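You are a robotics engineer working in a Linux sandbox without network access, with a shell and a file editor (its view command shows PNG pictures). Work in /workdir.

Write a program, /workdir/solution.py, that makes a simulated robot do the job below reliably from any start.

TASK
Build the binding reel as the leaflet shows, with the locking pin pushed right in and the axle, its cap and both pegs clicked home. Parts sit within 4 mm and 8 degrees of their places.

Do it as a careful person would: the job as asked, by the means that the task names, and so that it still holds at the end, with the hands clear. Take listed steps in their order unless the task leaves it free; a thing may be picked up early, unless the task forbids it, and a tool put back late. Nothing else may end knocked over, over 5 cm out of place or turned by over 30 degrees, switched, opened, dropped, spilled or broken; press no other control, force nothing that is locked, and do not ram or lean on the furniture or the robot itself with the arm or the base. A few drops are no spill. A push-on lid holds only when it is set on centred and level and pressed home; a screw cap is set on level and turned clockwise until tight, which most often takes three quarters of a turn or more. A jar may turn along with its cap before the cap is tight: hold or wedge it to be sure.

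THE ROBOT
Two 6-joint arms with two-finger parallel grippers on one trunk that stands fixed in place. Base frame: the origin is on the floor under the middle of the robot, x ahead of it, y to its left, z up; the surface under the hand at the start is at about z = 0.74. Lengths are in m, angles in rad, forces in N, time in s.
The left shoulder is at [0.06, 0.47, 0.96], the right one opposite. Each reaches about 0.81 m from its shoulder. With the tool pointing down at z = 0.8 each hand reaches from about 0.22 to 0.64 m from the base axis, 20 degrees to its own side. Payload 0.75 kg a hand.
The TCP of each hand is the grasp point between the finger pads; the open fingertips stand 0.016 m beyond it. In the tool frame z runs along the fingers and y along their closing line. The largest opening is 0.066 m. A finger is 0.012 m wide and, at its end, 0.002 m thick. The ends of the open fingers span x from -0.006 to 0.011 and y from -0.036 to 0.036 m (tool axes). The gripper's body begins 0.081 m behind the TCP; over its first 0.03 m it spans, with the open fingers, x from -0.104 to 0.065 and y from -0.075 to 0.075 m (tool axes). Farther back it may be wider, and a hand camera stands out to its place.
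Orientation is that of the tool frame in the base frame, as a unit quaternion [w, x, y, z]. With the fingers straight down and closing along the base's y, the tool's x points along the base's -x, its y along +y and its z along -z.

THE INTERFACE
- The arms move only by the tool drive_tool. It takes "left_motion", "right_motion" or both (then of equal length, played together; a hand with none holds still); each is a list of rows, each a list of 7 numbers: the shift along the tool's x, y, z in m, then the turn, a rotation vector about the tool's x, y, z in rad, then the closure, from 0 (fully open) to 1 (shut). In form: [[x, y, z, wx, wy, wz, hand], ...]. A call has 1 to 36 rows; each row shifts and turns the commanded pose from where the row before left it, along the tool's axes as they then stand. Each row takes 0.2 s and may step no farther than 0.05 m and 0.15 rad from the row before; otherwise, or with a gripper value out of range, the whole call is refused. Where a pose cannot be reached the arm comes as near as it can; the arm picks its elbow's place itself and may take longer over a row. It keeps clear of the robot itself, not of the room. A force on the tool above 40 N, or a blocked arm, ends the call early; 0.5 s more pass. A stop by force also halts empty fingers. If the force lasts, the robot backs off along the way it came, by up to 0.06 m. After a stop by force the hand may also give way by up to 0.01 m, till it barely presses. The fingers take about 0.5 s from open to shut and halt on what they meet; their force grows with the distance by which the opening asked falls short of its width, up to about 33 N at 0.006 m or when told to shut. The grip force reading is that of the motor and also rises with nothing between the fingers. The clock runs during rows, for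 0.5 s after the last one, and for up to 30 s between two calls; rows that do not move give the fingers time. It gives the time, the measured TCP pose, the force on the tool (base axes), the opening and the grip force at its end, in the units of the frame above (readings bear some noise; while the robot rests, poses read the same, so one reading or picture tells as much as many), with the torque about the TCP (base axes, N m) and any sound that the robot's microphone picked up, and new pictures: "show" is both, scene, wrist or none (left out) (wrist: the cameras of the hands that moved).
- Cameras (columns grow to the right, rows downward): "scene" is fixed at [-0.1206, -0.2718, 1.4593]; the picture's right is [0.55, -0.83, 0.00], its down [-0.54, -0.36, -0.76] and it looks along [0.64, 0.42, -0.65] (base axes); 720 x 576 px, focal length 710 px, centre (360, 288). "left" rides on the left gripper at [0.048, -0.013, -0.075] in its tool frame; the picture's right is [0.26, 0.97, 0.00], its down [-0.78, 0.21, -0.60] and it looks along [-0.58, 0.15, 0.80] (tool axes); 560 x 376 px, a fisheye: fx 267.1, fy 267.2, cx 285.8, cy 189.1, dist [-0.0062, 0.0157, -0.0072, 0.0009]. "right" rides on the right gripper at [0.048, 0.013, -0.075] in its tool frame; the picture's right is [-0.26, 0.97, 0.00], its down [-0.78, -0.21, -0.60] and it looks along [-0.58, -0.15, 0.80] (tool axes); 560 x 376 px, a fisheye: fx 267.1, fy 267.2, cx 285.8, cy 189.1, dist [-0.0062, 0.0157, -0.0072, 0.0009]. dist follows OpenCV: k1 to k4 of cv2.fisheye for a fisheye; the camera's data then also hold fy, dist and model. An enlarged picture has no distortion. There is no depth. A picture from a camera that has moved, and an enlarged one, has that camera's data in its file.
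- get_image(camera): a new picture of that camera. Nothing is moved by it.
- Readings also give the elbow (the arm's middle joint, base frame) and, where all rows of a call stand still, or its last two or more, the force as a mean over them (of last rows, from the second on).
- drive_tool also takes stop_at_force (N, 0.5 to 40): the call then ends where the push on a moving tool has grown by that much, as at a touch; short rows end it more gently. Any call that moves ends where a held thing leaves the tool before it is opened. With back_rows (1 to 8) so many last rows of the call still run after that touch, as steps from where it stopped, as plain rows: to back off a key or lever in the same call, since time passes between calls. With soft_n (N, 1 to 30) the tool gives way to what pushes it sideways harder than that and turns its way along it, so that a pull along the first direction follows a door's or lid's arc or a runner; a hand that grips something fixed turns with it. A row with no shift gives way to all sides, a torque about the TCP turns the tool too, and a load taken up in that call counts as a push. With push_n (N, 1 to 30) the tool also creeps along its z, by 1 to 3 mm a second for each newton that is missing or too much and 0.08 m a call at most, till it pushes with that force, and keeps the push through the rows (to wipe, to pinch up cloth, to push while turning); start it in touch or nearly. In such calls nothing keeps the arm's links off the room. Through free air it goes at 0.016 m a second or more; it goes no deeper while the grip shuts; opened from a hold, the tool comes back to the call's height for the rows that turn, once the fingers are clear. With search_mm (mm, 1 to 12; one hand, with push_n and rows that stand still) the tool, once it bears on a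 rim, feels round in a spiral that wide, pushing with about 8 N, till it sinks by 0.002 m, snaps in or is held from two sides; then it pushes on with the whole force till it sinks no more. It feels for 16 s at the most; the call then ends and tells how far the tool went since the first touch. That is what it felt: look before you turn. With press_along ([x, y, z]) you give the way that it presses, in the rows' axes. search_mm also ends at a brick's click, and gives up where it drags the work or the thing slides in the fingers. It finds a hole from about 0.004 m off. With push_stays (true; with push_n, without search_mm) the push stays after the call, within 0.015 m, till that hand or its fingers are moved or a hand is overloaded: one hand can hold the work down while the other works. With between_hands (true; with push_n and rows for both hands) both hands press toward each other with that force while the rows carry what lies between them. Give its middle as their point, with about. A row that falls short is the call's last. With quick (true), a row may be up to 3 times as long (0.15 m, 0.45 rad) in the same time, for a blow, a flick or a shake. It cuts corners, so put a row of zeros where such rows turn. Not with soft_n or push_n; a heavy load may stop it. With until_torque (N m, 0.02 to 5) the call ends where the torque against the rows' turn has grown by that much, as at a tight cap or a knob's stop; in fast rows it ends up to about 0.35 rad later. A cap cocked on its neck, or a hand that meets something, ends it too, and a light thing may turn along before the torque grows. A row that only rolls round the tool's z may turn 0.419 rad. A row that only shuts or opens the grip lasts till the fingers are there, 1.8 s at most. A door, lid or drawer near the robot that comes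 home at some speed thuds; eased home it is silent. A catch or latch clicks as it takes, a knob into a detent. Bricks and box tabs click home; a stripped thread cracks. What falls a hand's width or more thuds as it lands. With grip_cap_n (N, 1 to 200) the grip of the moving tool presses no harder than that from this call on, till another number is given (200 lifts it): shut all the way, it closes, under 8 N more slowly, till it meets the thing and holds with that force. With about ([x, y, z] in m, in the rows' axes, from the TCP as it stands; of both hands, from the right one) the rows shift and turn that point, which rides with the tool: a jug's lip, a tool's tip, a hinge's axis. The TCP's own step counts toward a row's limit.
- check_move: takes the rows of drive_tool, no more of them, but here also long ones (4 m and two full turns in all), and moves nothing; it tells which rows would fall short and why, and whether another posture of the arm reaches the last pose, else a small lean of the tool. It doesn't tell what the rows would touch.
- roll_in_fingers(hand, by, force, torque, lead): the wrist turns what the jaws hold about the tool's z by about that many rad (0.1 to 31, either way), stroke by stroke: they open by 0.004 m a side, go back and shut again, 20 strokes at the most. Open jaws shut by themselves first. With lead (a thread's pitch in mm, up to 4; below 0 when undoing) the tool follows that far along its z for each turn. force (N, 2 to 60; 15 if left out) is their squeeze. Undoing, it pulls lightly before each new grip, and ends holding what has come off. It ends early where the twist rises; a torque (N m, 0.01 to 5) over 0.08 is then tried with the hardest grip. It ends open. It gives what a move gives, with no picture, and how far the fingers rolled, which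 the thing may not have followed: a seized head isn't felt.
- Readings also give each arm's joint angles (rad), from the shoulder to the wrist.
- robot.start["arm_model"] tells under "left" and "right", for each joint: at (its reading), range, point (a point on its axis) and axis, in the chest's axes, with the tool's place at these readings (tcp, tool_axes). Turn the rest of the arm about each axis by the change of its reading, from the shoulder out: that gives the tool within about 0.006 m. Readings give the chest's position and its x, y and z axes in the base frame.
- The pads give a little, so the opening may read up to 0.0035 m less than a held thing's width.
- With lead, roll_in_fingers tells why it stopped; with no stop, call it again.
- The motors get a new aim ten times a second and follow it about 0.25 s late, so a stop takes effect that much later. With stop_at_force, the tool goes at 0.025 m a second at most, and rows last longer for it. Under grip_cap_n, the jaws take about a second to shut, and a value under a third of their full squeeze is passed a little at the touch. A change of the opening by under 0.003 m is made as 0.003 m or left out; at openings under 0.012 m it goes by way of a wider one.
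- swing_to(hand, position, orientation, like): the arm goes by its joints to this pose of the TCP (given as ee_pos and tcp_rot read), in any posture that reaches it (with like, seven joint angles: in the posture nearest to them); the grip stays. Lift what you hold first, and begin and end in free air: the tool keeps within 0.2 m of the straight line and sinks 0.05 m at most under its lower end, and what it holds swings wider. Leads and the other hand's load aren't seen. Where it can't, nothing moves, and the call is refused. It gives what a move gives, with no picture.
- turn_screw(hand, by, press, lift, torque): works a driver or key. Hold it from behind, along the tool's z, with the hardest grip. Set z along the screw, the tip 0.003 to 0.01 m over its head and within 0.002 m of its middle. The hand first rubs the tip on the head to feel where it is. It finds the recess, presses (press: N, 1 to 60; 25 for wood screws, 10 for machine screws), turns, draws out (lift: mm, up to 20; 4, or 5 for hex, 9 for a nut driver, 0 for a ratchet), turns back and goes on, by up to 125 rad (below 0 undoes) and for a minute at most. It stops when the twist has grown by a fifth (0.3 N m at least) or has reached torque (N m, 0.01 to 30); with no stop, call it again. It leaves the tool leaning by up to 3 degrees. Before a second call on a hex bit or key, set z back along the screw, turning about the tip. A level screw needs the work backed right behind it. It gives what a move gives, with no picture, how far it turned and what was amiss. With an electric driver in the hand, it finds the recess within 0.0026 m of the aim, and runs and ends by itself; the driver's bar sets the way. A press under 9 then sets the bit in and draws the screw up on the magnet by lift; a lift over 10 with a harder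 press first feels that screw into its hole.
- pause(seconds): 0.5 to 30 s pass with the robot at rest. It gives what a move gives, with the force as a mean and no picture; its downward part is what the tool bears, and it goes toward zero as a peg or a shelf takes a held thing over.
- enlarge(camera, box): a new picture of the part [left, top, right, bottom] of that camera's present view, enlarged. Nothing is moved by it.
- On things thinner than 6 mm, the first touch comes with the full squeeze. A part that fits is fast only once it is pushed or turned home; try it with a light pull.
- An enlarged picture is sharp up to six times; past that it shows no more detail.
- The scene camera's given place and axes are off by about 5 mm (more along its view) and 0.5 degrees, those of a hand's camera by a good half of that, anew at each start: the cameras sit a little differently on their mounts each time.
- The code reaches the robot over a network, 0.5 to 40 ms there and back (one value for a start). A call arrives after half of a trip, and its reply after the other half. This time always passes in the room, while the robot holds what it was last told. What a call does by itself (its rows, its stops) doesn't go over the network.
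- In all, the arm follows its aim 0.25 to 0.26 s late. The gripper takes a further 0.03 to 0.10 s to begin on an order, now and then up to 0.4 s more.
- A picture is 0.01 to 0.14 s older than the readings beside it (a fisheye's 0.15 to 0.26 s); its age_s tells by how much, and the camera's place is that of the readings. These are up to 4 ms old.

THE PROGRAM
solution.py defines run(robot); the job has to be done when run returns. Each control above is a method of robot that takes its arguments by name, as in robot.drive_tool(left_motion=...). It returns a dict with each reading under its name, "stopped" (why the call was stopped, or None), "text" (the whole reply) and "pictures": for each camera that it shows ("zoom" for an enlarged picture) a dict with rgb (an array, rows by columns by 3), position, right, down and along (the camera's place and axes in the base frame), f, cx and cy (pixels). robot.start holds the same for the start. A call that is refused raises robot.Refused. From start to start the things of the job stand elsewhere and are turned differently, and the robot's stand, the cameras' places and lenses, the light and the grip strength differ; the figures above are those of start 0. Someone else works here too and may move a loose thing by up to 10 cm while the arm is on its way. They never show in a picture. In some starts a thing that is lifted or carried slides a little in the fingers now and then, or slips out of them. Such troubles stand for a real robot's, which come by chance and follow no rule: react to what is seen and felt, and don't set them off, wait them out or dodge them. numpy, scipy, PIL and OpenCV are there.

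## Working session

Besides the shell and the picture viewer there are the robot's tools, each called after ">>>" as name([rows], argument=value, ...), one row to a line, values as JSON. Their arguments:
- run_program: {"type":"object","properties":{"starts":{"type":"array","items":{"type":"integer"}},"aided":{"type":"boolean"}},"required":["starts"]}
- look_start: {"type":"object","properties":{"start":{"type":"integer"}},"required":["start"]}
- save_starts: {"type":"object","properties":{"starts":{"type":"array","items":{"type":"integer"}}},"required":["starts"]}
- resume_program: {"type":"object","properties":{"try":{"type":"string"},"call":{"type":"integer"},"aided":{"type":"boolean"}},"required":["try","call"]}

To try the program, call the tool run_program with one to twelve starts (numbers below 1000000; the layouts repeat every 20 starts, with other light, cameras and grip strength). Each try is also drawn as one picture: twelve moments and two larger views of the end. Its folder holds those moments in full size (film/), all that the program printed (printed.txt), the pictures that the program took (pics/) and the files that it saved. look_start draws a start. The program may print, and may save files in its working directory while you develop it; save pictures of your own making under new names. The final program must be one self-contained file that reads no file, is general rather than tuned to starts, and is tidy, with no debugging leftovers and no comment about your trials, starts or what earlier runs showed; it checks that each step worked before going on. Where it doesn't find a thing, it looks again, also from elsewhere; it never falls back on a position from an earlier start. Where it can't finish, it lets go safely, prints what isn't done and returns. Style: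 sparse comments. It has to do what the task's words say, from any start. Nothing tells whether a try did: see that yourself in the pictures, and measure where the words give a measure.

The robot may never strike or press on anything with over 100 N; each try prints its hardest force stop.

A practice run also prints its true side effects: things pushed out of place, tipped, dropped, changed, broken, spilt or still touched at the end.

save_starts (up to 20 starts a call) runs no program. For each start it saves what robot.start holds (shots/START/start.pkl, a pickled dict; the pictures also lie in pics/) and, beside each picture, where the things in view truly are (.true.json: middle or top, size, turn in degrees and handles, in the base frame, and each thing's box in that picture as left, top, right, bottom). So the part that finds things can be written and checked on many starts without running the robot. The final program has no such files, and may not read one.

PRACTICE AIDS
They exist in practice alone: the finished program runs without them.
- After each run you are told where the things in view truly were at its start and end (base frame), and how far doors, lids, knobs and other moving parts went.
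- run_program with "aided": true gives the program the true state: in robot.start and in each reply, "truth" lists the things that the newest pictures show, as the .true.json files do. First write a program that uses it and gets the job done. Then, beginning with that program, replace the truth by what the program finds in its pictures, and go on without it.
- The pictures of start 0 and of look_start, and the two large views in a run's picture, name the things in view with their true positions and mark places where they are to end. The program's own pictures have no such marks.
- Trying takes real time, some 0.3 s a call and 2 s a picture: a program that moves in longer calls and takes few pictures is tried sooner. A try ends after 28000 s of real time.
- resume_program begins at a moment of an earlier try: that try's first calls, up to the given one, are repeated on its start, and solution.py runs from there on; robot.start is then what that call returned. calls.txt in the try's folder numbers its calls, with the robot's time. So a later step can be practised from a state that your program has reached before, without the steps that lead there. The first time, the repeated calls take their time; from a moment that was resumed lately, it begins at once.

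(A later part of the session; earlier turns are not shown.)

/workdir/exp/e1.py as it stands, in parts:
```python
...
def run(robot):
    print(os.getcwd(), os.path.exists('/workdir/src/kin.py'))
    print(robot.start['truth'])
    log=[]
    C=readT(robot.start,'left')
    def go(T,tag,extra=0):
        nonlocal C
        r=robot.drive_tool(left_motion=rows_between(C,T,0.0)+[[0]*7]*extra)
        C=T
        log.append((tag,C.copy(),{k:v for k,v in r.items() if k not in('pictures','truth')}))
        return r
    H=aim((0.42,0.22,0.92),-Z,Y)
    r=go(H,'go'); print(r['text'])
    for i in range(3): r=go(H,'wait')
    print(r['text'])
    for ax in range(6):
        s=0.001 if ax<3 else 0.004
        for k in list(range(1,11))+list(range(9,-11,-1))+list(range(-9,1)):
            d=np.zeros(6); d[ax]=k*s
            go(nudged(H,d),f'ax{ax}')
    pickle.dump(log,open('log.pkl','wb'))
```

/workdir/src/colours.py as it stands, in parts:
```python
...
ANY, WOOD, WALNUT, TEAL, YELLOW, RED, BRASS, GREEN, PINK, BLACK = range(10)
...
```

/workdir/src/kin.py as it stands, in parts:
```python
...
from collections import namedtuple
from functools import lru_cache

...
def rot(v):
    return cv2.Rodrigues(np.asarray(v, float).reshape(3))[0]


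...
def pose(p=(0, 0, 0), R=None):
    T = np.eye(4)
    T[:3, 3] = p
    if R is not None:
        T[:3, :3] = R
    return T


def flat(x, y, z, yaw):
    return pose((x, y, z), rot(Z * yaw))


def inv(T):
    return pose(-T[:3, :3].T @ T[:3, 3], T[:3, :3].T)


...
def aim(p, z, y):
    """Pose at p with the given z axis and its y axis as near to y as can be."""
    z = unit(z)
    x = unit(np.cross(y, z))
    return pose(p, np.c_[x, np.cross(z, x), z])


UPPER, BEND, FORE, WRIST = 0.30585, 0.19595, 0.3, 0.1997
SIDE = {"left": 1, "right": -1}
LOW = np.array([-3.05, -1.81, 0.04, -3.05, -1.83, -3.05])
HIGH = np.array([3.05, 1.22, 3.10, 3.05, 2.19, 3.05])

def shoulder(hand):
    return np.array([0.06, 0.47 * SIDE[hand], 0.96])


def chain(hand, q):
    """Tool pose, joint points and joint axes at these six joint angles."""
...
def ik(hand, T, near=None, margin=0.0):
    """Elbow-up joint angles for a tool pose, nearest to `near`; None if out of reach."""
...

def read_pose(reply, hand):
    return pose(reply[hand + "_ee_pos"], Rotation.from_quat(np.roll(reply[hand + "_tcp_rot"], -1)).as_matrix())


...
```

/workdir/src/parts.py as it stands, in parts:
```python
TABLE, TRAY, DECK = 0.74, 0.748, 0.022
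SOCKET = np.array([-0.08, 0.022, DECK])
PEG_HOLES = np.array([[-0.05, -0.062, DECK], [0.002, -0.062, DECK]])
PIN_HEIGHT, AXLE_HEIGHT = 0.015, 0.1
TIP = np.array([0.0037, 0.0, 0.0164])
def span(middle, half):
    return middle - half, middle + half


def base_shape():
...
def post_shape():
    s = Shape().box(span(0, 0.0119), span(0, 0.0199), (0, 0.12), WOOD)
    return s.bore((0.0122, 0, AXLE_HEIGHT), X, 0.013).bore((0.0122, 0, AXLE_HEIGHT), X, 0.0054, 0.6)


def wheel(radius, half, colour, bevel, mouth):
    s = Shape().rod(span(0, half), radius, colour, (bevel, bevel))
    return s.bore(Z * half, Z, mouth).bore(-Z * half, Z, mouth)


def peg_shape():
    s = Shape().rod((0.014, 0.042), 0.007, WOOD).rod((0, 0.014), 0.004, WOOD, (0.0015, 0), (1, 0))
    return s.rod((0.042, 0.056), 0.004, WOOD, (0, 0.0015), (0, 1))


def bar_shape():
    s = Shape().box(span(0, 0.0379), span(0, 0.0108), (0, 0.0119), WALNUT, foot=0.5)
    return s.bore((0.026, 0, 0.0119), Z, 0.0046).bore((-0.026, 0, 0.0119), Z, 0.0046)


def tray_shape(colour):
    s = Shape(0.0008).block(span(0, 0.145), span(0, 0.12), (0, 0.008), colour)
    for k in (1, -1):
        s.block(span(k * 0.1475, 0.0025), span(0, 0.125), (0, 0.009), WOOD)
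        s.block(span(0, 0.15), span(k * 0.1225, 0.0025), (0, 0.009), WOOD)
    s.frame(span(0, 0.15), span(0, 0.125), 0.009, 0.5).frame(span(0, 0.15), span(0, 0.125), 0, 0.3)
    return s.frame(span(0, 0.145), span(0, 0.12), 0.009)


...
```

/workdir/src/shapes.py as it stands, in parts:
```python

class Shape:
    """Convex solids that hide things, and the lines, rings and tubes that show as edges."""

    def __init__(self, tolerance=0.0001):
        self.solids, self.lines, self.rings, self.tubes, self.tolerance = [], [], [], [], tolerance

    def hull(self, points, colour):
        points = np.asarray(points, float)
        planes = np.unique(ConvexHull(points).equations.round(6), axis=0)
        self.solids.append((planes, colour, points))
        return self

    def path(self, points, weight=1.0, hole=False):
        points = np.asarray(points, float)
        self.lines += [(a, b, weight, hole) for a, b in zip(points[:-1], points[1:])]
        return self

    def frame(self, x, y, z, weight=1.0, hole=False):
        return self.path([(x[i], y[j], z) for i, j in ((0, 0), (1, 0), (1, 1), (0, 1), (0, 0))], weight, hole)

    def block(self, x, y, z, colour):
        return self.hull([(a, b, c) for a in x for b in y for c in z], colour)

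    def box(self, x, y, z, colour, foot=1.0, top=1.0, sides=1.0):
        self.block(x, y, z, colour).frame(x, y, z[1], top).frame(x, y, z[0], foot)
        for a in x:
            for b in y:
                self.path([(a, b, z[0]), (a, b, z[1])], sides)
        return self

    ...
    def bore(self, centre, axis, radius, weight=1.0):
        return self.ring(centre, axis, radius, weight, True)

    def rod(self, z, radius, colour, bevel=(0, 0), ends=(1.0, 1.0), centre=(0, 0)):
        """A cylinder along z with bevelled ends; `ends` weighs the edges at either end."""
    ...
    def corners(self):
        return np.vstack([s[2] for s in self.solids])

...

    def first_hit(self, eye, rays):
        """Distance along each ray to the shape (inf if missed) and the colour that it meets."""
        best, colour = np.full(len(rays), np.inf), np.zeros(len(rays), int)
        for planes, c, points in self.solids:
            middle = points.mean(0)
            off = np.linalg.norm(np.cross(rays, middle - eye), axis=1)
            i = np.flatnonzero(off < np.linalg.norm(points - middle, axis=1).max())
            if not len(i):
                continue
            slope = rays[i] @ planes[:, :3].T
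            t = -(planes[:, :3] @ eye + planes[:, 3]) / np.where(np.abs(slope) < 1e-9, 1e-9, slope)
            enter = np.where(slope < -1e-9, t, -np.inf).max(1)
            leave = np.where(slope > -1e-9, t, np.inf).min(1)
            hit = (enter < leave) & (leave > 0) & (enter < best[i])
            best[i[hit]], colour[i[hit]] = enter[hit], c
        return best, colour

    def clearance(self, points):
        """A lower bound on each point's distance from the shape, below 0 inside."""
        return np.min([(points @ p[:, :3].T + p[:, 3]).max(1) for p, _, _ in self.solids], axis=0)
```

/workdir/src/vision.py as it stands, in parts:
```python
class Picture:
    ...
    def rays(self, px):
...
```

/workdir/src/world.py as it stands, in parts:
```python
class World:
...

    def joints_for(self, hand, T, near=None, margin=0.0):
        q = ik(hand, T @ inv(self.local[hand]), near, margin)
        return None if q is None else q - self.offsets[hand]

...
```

```bash
cd /workdir
python - <<'EOF'
k=open('src/kin.py').read()
a=k.index('def ik('); b=k.index('def read_pose')
k=k[:a]+'''def ik(hand, T, margin=0.0):
    """Joint angles for a tool pose, with the elbow up and the wrist not flipped; None if out of reach."""
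    s = SIDE[hand]
    w = T[:3, 3] - T[:3, 2] * WRIST - shoulder(hand)
    r, d = np.hypot(w[0], w[1]), np.linalg.norm(w)
    if not 0.1 < d < UPPER + FORE - 0.002 - margin:
        return None
    q1 = -s * np.arctan2(w[1], w[0])
    upper = np.arctan2(r, w[2]) - np.arccos((UPPER ** 2 + d * d - FORE ** 2) / (2 * UPPER * d))
    fore = np.arctan2(r - UPPER * np.sin(upper), w[2] - UPPER * np.cos(upper)) % (2 * np.pi)
    M = (rot(-s * q1 * Z) @ rot(Y * fore)).T @ T[:3, :3]
    q = np.array([q1, upper - BEND, fore - upper + BEND, -s * np.arctan2(M[1, 2], M[0, 2]),
                  np.arccos(np.clip(M[2, 2], -1, 1)), -s * np.arctan2(M[2, 1], -M[2, 0])])
    return q if (q > LOW + 10 * margin).all() and (q < HIGH - 10 * margin).all() else None


'''+k[b:]
k=k.replace('LOW = np.array([-3.05, -1.81, 0.04, -3.05, -1.83, -3.05])\nHIGH = np.array([3.05, 1.22, 3.10, 3.05, 2.19, 3.05])','LOW = np.array([-2.0, -1.7, 0.1, -2.8, 0.15, -2.85])\nHIGH = np.array([2.0, 1.2, 2.9, 2.8, 2.1, 2.85])')
k=k.replace('''def inv(T):''','''def along(d):
    return pose(Z * d)


def spun(a):
    return pose(R=rot(Z * a))


def inv(T):''')
open('src/kin.py','w').write(k)
w=open('src/world.py').read()
w=w.replace('''    def joints_for(self, hand, T, near=None, margin=0.0):
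        q = ik(hand, T @ inv(self.local[hand]), near, margin)''','''    def joints_for(self, hand, T, margin=0.0):
        q = ik(hand, T @ inv(self.local[hand]), margin)''')
open('src/world.py','w').write(w)

s=open('src/shapes.py').read()
a=s.index('    def first_hit')
s=s[:a]+'''    def first_hit(self, eye, rays):
        """Distance along each ray to the shape (inf if missed) and the colour that it meets."""
        best, colour = np.full(len(rays), np.inf), np.zeros(len(rays), int)
        to = np.array([s.middle for s in self.solids]) - eye
        near = (to ** 2).sum(1) - np.maximum(rays @ to.T, 0) ** 2 < [s.radius ** 2 for s in self.solids]
        for k in np.flatnonzero(near.any(0)):
            planes, i = self.solids[k].planes, np.flatnonzero(near[:, k])
            slope = rays[i] @ planes[:, :3].T
            t = -(planes[:, :3] @ eye + planes[:, 3]) / np.where(np.abs(slope) < 1e-9, 1e-9, slope)
            enter = np.where(slope < -1e-9, t, -np.inf).max(1)
            leave = np.where(slope > -1e-9, t, np.inf).min(1)
            hit = (enter < leave) & (enter > 0) & (enter < best[i])
            best[i[hit]], colour[i[hit]] = enter[hit], self.solids[k].colour
        return best, colour

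    def clearance(self, points, far=0.05):
        """A lower bound on each point's distance from the shape, below 0 inside and `far` at the most."""
        out = np.full(len(points), far)
        for s in self.solids:
            i = np.flatnonzero(((points - s.middle) ** 2).sum(1) < (s.radius + far) ** 2)
            if len(i):
                out[i] = np.minimum(out[i], (points[i] @ s.planes[:, :3].T + s.planes[:, 3]).max(1))
        return out

    @cached_property
    def skin(self):
        """Points spread over the surface."""
        points = []
        for s in self.solids:
            for a, b, c in s.points[ConvexHull(s.points).simplices]:
                n = int(np.linalg.norm([b - a, c - a, c - b], axis=1).max() / 0.01) + 1
                u, v = np.nonzero(np.add.outer(range(n + 1), range(n + 1)) <= n)
                points.append(a + np.outer(u / n, b - a) + np.outer(v / n, c - a))
        points = np.vstack(points)
        points = points[np.argsort(-np.linalg.norm(points - points.mean(0), axis=1))]
        return points[np.unique(np.floor(points / 0.009), axis=0, return_index=True)[1]]
'''
s=s.replace('''        self.solids.append((planes, colour, points))''','''        middle = points.mean(0)
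        self.solids.append(Solid(planes, colour, points, middle, np.linalg.norm(points - middle, axis=1).max()))''')
s=s.replace("np.vstack([s[2] for s in self.solids])","np.vstack([s.points for s in self.solids])")
s=s.replace('class Shape:','Solid = namedtuple("Solid", "planes colour points middle radius")\n\n\nclass Shape:')
s=s.replace('''    def box(self''','''    def beam(self, a, b, half):
        corners = aim((0, 0, 0), b - a, (0.6, 0.8, 0.01))[:3, :2] @ [[1, 1, -1, -1], [1, -1, 1, -1]] * half
        return self.hull(np.vstack([a + corners.T, b + corners.T]), BLACK)

    def box(self''')
open('src/shapes.py','w').write(s)
k=open('src/kin.py').read().replace('import lru_cache','import cached_property, lru_cache'); open('src/kin.py','w').write(k)

p=open('src/parts.py').read()
a=p.index('def tray_shape'); 
p=p[:a]+'''def tray_shape(colour, cradles):
    s = Shape(0.0008).block(span(0, 0.145), span(0, 0.12), (0, 0.008), colour)
    for k in (1, -1):
        s.block(span(k * 0.1475, 0.0025), span(0, 0.125), (0, 0.009), WOOD)
        s.block(span(0, 0.15), span(k * 0.1225, 0.0025), (0, 0.009), WOOD)
    for x, y, dx, dy, top in np.array(cradles) / 1000:
        s.block(span(x, dx), span(y, dy), (0.008, top), WOOD)
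    s.frame(span(0, 0.15), span(0, 0.125), 0.009, 0.5).frame(span(0, 0.15), span(0, 0.125), 0, 0.3)
    return s.frame(span(0, 0.145), span(0, 0.12), 0.009)


def crank_shape():
    return wheel(0.055, 0.004, YELLOW, 0.0015, 0.007)


SHAPES = {
    # The cradles' blocks: middle, half size and top, in mm.
    "red tray": tray_shape(PINK, [
        (85, 70, 29, 21, 28), (100, -20, 10, 10, 24), (100, -80, 10, 10, 24), (-96, 75, 7, 12, 13),
        (-33, 68.5, 4, 2.5, 17), (-33, 81.5, 4, 2.5, 17), (-54.5, -4, 4, 4, 26), (-35.5, -4, 4, 4, 26),
        (-54.5, -70, 4, 4, 26), (-35.5, -70, 4, 4, 26)]),
    "green tray": tray_shape(GREEN, [
        (-70, 52, 16, 7, 13), (-70, 52, 6, 14, 13.5), (-70, -29, 16, 8, 13.5), (-70, -30, 6, 16, 13.5),
        (75, 81, 20, 10, 30), (75, 81, 30, 4, 14), (75, 14, 15, 22, 23), (75, 14, 26, 15, 14),
        (75, -54, 20, 10, 30), (75, -54, 30, 4, 14)]),
    "base": base_shape(),
    "post": post_shape(),
    "pin": Shape().rod((0, 0.068), 0.004, BRASS, (0.0015, 0), (1, 0)).rod((0.068, 0.086), 0.009, RED, (0, 0.002)),
    "axle": Shape().rod((0, 0.104), 0.005, ANY, (0.0015, 0.0015)).rod((0.016, 0.0205), 0.008, ANY),
    "spacer": wheel(0.013, 0.008, BLACK, 0.0008, 0.007),
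    "plain disc": wheel(0.055, 0.004, TEAL, 0.0015, 0.007),
    "roll": wheel(0.0377, 0.016, RED, 0, 0.013),
    "crank disc": crank_shape(),
    "cap": Shape().rod((0, 0.018), 0.0137, RED, (0.001, 0.001)).rod((0.018, 0.02), 0.0075, RED, ends=(0, 0.5))
                  .bore((0, 0, 0), Z, 0.0067),
    "first peg": peg_shape(),
    "second peg": peg_shape(),
    "bar": bar_shape(),
}
KNUCKLE = ((-21, -30), (20, -30), (25, -35), (27.5, -42), (26.5, -49), (21, -56), (18, -81), (-21, -81), (-27, -44))


@lru_cache(256)
def hand_shape(gap_mm):
    s = Shape()
    for k in (1, -1):
        def spot(x, y, z):
            return TIP[0] + x / 1000, k * (gap_mm / 2 + y + 0.1 * (16.4 - z)) / 1000, z / 1000
        s.hull([spot(x, y, 16.4) for x in (-4.8, 4.8) for y in (0.2, 1.2)]
               + [spot(x, y, -30) for x, y in ((-21, 0.2), (19.7, 0.2), (-15, 17.6), (14, 17.6))], BLACK)
        s.hull([spot(x * narrow, y, z) for x, z in KNUCKLE for y, narrow in ((0.2, 1), (19, 0.72))], BLACK)
        s.path([spot(-21.6, 0, -30), spot(-5, 0, 16.4), spot(5, 0, 16.4), spot(20, 0, -30)])
        s.path([spot(4.4, 0, -30), spot(-1.35, 0, -1.25), spot(-11.6, 0, -30)], hole=True)
    s.block(span(0, 0.033), span(0, 0.076), (-0.11, -0.081), BLACK)
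    s.block((0.033, 0.065), span(0, 0.036), (-0.105, -0.07), BLACK)
    s.block((-0.113, -0.033), span(0, 0.026), (-0.147, -0.085), BLACK)
    return s.block(span(0, 0.033), span(0, 0.033), (-0.225, -0.11), BLACK)


def arm_shape(hand, q):
    root, _, elbow, wrist = chain(hand, q)[1][:4]
    return Shape().beam(root, elbow, 0.045).beam(elbow, wrist, 0.035)


def lying(x, y, z, heading):
    """A round part with its z level at that heading and its x pointing down."""
    return flat(x, y, z, np.radians(heading)) @ pose(R=rot(Y * np.pi / 2))


def on_axle(height):
    return lying(SOCKET[0] + 0.012 + height, SOCKET[1], DECK + AXLE_HEIGHT, 0)


# Each part goes in along its -z: where it waits, its place on the base, and how far from that it first engages.
Part = namedtuple("Part", "tray cradle place stroke")
PARTS = {
    "post": Part("red tray", flat(0.085, 0.07, 0.008, -np.pi / 2), pose(SOCKET), 0.03),
    "pin": Part("red tray", lying(-0.019, 0.075, 0.017, 180),
                lying(SOCKET[0], SOCKET[1] + 0.036, DECK + PIN_HEIGHT, -90), 0.068),
    "axle": Part("red tray", lying(-0.045, 0.024, 0.025, -90), on_axle(-0.016), 0.016),
    "spacer": Part("green tray", lying(-0.07, 0.052, 0.021, -90), on_axle(0.0125), 0.0835),
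    "plain disc": Part("green tray", lying(0.075, 0.081, 0.063, -90), on_axle(0.0245), 0.0675),
    "roll": Part("green tray", lying(0.075, 0.014, 0.046, -90), on_axle(0.0445), 0.0595),
    "crank disc": Part("green tray", lying(0.075, -0.054, 0.063, -90), on_axle(0.0645), 0.0275),
    "cap": Part("green tray", lying(-0.07, -0.02, 0.022, -90), on_axle(0.074), 0.014),
    "first peg": Part("red tray", pose((0.1, -0.02, 0.008)), pose(PEG_HOLES[0] - 0.014 * Z), 0.014),
    "second peg": Part("red tray", pose((0.1, -0.08, 0.008)), pose(PEG_HOLES[1] - 0.014 * Z), 0.014),
    "bar": Part("red tray", None, pose(PEG_HOLES.mean(0) + 0.028 * Z), 0.014),
}
'''
open('src/parts.py','w').write(p)
EOF
python - <<'EOF'
exec(open('/workdir/tmp/lib.py').read()); exec(open('/workdir/exp/common.py').read())
print(len(hand_shape(30).skin), len(SHAPES['plain disc'].skin), len(SHAPES['base'].skin))
import inspect
log=pickle.load(open('/workdir/runs/006_start0/log.pkl','rb'))
print([k for k in log[4][3]], [k for k in log[5][3]], log[5][3]['text'][:300])
EOF
ls runs/009_start0/pics | head -5; ls runs/006_start0/pics | head -8; head -8 runs/006_start0/calls.txt; df -h /workdir | tail -1
```

```text
1415 280 1387
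['stopped', 'text', 'taken', 'truth', 'pictures'] ['stopped', 'text', '1.31 times; it has an f, cx and cy of its own', 'truth', 'pictures'] 1.31 times; it has an f, cx and cy of its own
000_left.json
000_left.png
000_right.json
000_right.png
000_scene.json
000_left.json
000_left.png
000_right.json
000_right.png
000_scene.json
000_scene.png
005_left.json
005_left.png
1 1.8 s drive_tool
2 2.5 s drive_tool
3 3.7 s drive_tool
4 5.0 s drive_tool
5 5.0 s get_image
6 5.0 s enlarge
7 5.0 s enlarge
8 5.1 s enlarge
/dev/vda        252G  2.3G   79G   3% /
```

```bash
cd /workdir && ls && ls src tmp exp && wc -l src/*.py
```

```text
exp
pics
runs
shots
solution.py
src
start0
tmp
exp:
common.py
e1.py
e2.py
e3.py
e4.py
e5.py
e6.py
e7.py
e8.py
e9.py

src:
colours.py
kin.py
parts.py
shapes.py
vision.py
world.py

tmp:
009_start0.fits
009_start29.fits
V.pkl
W0.pkl
a.png
b.png
base_views.pkl
c.png
dims.py
f1.py
f2.py
f3.py
f4.py
f5.py
f6.py
f7.py
f8.py
f9.py
g1.py
g2.py
g3.py
g4.py
g5.py
g6.py
h1.py
h2.py
h3.py
layouts.py
lib.py
m0.png
m1.png
m2.png
m3.png
models.py
mont.py
plot.py
rel.py
   16 src/colours.py
  136 src/kin.py
  134 src/parts.py
  124 src/shapes.py
  191 src/vision.py
   89 src/world.py
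  690 total
```

```bash
cd /workdir && cat src/kin.py src/shapes.py src/colours.py
```

```text
import copy
from collections import namedtuple
from functools import cached_property, lru_cache

import numpy as np
import cv2
from scipy.spatial import ConvexHull
from scipy.spatial.transform import Rotation

X, Y, Z = np.eye(3)


def rot(v):
    return cv2.Rodrigues(np.asarray(v, float).reshape(3))[0]


def rotvec(R):
    return Rotation.from_matrix(R).as_rotvec()


def unit(v):
    v = np.asarray(v, float)
    return v / (np.linalg.norm(v, axis=-1, keepdims=True) + 1e-12)


def pose(p=(0, 0, 0), R=None):
    T = np.eye(4)
    T[:3, 3] = p
    if R is not None:
        T[:3, :3] = R
    return T


def flat(x, y, z, yaw):
    return pose((x, y, z), rot(Z * yaw))


def along(d):
    return pose(Z * d)


def spun(a):
    return pose(R=rot(Z * a))


def inv(T):
    return pose(-T[:3, :3].T @ T[:3, 3], T[:3, :3].T)


def at(T, p):
    return np.asarray(p, float) @ T[:3, :3].T + T[:3, 3]


def yaw_of(T):
    return np.arctan2(T[1, 0], T[0, 0])


def wrap(a):
    return (a + np.pi) % (2 * np.pi) - np.pi


def apart(A, B):
    """Shift and turn that lead from pose B to pose A, in the common axes."""
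    return np.r_[A[:3, 3] - B[:3, 3], rotvec(A[:3, :3] @ B[:3, :3].T)]


def nudged(T, d):
    return pose(T[:3, 3] + d[:3], rot(d[3:]) @ T[:3, :3])


def aim(p, z, y):
    """Pose at p with the given z axis and its y axis as near to y as can be."""
    z = unit(z)
    x = unit(np.cross(y, z))
    return pose(p, np.c_[x, np.cross(z, x), z])


UPPER, BEND, FORE, WRIST = 0.30585, 0.19595, 0.3, 0.1997
SIDE = {"left": 1, "right": -1}
LOW = np.array([-2.0, -1.7, 0.1, -2.8, 0.15, -2.85])
HIGH = np.array([2.0, 1.2, 2.9, 2.8, 2.1, 2.85])


def shoulder(hand):
    return np.array([0.06, 0.47 * SIDE[hand], 0.96])


def chain(hand, q):
    """Tool pose, joint points and joint axes at these six joint angles."""
    s, o = SIDE[hand], shoulder(hand)
    R1 = rot(-s * q[0] * Z)
    elbow = o + R1 @ rot(Y * (q[1] + BEND)) @ Z * UPPER
    R3 = R1 @ rot(Y * (q[1] + q[2]))
    wrist = elbow + R3[:, 2] * FORE
    R4 = R3 @ rot(-s * q[3] * Z)
    R5 = R4 @ rot(Y * q[4])
    R6 = R5 @ rot(-s * q[5] * Z)
    axes = np.array([-s * Z, R1[:, 1], R1[:, 1], -s * R3[:, 2], R4[:, 1], -s * R5[:, 2]])
    return pose(wrist + R5[:, 2] * WRIST, R6), np.array([o, o, elbow, wrist, wrist, wrist]), axes


def fk(hand, q):
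    return chain(hand, q)[0]


def jacobian(hand, q):
    T, points, axes = chain(hand, q)
    return np.c_[np.cross(axes, T[:3, 3] - points), axes].T


def ik(hand, T, margin=0.0):
    """Joint angles for a tool pose, with the elbow up and the wrist not flipped; None if out of reach."""
    s = SIDE[hand]
    w = T[:3, 3] - T[:3, 2] * WRIST - shoulder(hand)
    r, d = np.hypot(w[0], w[1]), np.linalg.norm(w)
    if not 0.1 < d < UPPER + FORE - 0.002 - margin:
        return None
    q1 = -s * np.arctan2(w[1], w[0])
    upper = np.arctan2(r, w[2]) - np.arccos((UPPER ** 2 + d * d - FORE ** 2) / (2 * UPPER * d))
    fore = np.arctan2(r - UPPER * np.sin(upper), w[2] - UPPER * np.cos(upper)) % (2 * np.pi)
    M = (rot(-s * q1 * Z) @ rot(Y * fore)).T @ T[:3, :3]
    q = np.array([q1, upper - BEND, fore - upper + BEND, -s * np.arctan2(M[1, 2], M[0, 2]),
                  np.arccos(np.clip(M[2, 2], -1, 1)), -s * np.arctan2(M[2, 1], -M[2, 0])])
    return q if (q > LOW + 10 * margin).all() and (q < HIGH - 10 * margin).all() else None


def read_pose(reply, hand):
    return pose(reply[hand + "_ee_pos"], Rotation.from_quat(np.roll(reply[hand + "_tcp_rot"], -1)).as_matrix())


def read_joints(reply, hand):
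    """The six joint angles, refined by the tool's pose, which is given with more digits."""
    q = np.delete(reply[hand + "_joint angles"], 2)
    weight = np.repeat([5.5, 0.75], 3)
    A = np.vstack([jacobian(hand, q) * weight[:, None], np.eye(6)])
    return q + np.linalg.lstsq(A, np.r_[apart(read_pose(reply, hand), fk(hand, q)) * weight, np.zeros(6)], None)[0]


Solid = namedtuple("Solid", "planes colour points middle radius")


class Shape:
    """Convex solids that hide things, and the lines, rings and tubes that show as edges."""

    def __init__(self, tolerance=0.0001):
        self.solids, self.lines, self.rings, self.tubes, self.tolerance = [], [], [], [], tolerance

    def hull(self, points, colour):
        points = np.asarray(points, float)
        planes = np.unique(ConvexHull(points).equations.round(6), axis=0)
        middle = points.mean(0)
        self.solids.append(Solid(planes, colour, points, middle, np.linalg.norm(points - middle, axis=1).max()))
        return self

    def path(self, points, weight=1.0, hole=False):
        points = np.asarray(points, float)
        self.lines += [(a, b, weight, hole) for a, b in zip(points[:-1], points[1:])]
        return self

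    def frame(self, x, y, z, weight=1.0, hole=False):
        return self.path([(x[i], y[j], z) for i, j in ((0, 0), (1, 0), (1, 1), (0, 1), (0, 0))], weight, hole)

    def block(self, x, y, z, colour):
        return self.hull([(a, b, c) for a in x for b in y for c in z], colour)

    def beam(self, a, b, half):
        corners = aim((0, 0, 0), b - a, (0.6, 0.8, 0.01))[:3, :2] @ [[1, 1, -1, -1], [1, -1, 1, -1]] * half
        return self.hull(np.vstack([a + corners.T, b + corners.T]), BLACK)

    def box(self, x, y, z, colour, foot=1.0, top=1.0, sides=1.0):
        self.block(x, y, z, colour).frame(x, y, z[1], top).frame(x, y, z[0], foot)
        for a in x:
            for b in y:
                self.path([(a, b, z[0]), (a, b, z[1])], sides)
        return self

    def ring(self, centre, axis, radius, weight=1.0, hole=False):
        u = unit(np.cross(axis, X if abs(axis[0]) < 0.9 else Y))
        self.rings.append((np.asarray(centre, float), u * radius, np.cross(axis, u) * radius, weight, hole))
        return self

    def bore(self, centre, axis, radius, weight=1.0):
        return self.ring(centre, axis, radius, weight, True)

    def rod(self, z, radius, colour, bevel=(0, 0), ends=(1.0, 1.0), centre=(0, 0)):
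        """A cylinder along z with bevelled ends; `ends` weighs the edges at either end."""
        c = np.r_[centre, 0.0]
        profile = [(z[0], radius - bevel[0]), (z[0] + bevel[0], radius), (z[1] - bevel[1], radius),
                   (z[1], radius - bevel[1])]
        a = np.linspace(0, 2 * np.pi, 32 if radius > 0.02 else 16, endpoint=False)
        self.hull([c + (r * np.cos(t), r * np.sin(t), h) for h, r in set(profile) for t in a], colour)
        for (h, r), weight in dict(zip(profile, np.repeat(ends, 2))).items():
            self.ring(c + Z * h, Z, r, weight)
        self.tubes.append((c, profile[1][0], profile[2][0], radius))
        return self

    def corners(self):
        return np.vstack([s.points for s in self.solids])

    def edges(self, eye, step):
        """Points on the edges as seen from `eye`: place, direction, weight, hole flag, edge number."""
        lines = list(self.lines)
        for c, z0, z1, radius in self.tubes:
            e = (eye - c)[:2]
            d = np.hypot(*e)
            if d > 1.2 * radius:
                for k in (1, -1):
                    a = np.arctan2(e[1], e[0]) + k * np.arccos(radius / d)
                    p = c + radius * np.array([np.cos(a), np.sin(a), 0])
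                    lines.append((p + Z * z0, p + Z * z1, 1.0, False))
        out = []
        for a, b, weight, hole in lines:
            n = int(np.clip(np.linalg.norm(b - a) / step, 2, 150))
            t = (np.arange(n)[:, None] + 0.75) / (n + 0.5)
            out.append(np.c_[a + t * (b - a), np.tile(np.r_[unit(b - a), weight, hole, len(out)], (n, 1))])
        for c, u, v, weight, hole in self.rings:
            n = int(np.clip(2 * np.pi * np.linalg.norm(u) / step, 12, 240))
            t = np.arange(n)[:, None] * 2 * np.pi / n
            out.append(np.c_[c + np.cos(t) * u + np.sin(t) * v, unit(np.cos(t) * v - np.sin(t) * u),
                             np.tile([weight, hole, len(out)], (n, 1))])
        out = np.vstack(out)
        out = out[out[:, 6] > 0]
        return out[:, :3], out[:, 3:6], out[:, 6], out[:, 7] > 0, out[:, 8].astype(int)

    def first_hit(self, eye, rays):
        """Distance along each ray to the shape (inf if missed) and the colour that it meets."""
        best, colour = np.full(len(rays), np.inf), np.zeros(len(rays), int)
        to = np.array([s.middle for s in self.solids]) - eye
        near = (to ** 2).sum(1) - np.maximum(rays @ to.T, 0) ** 2 < [s.radius ** 2 for s in self.solids]
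        for k in np.flatnonzero(near.any(0)):
            planes, i = self.solids[k].planes, np.flatnonzero(near[:, k])
            slope = rays[i] @ planes[:, :3].T
            t = -(planes[:, :3] @ eye + planes[:, 3]) / np.where(np.abs(slope) < 1e-9, 1e-9, slope)
            enter = np.where(slope < -1e-9, t, -np.inf).max(1)
            leave = np.where(slope > -1e-9, t, np.inf).min(1)
            hit = (enter < leave) & (enter > 0) & (enter < best[i])
            best[i[hit]], colour[i[hit]] = enter[hit], self.solids[k].colour
        return best, colour

    def clearance(self, points, far=0.05):
        """A lower bound on each point's distance from the shape, below 0 inside and `far` at the most."""
        out = np.full(len(points), far)
        for s in self.solids:
            i = np.flatnonzero(((points - s.middle) ** 2).sum(1) < (s.radius + far) ** 2)
            if len(i):
                out[i] = np.minimum(out[i], (points[i] @ s.planes[:, :3].T + s.planes[:, 3]).max(1))
        return out

    @cached_property
    def skin(self):
        """Points spread over the surface."""
        points = []
        for s in self.solids:
            for a, b, c in s.points[ConvexHull(s.points).simplices]:
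                n = int(np.linalg.norm([b - a, c - a, c - b], axis=1).max() / 0.01) + 1
                u, v = np.nonzero(np.add.outer(range(n + 1), range(n + 1)) <= n)
                points.append(a + np.outer(u / n, b - a) + np.outer(v / n, c - a))
        points = np.vstack(points)
        points = points[np.argsort(-np.linalg.norm(points - points.mean(0), axis=1))]
        return points[np.unique(np.floor(points / 0.009), axis=0, return_index=True)[1]]


# Hue range in degrees and least saturation; steel mirrors its surroundings and has no colour.
ANY, WOOD, WALNUT, TEAL, YELLOW, RED, BRASS, GREEN, PINK, BLACK = range(10)
COLOURS = {WOOD: (24, 42, 0.25), WALNUT: (5, 36, 0.1), TEAL: (150, 195, 0.2), YELLOW: (38, 58, 0.45),
           RED: (-14, 13, 0.5), BRASS: (20, 62, 0.35), GREEN: (80, 145, 0.13), PINK: (-20, 12, 0.22)}


def looks_like(rgb, colour):
    """From 0 to 1, how well each pixel has that colour."""
    hsv = cv2.cvtColor(np.clip(rgb, 0, None).astype(np.float32) / 255, cv2.COLOR_RGB2HSV)
    hue, sat, value = (hsv[..., 0] + 60) % 360 - 60, hsv[..., 1], hsv[..., 2]
    if colour == BLACK:
        return np.clip((0.5 - value) / 0.1, 0, 1) * np.clip((0.09 - sat * value) / 0.04, 0, 1)
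    low, high, least = COLOURS[colour]
    return np.clip(np.minimum(hue - low, high - hue) / 5 + 1, 0, 1) * np.clip((sat - least) / 0.08 + 1, 0, 1)
```

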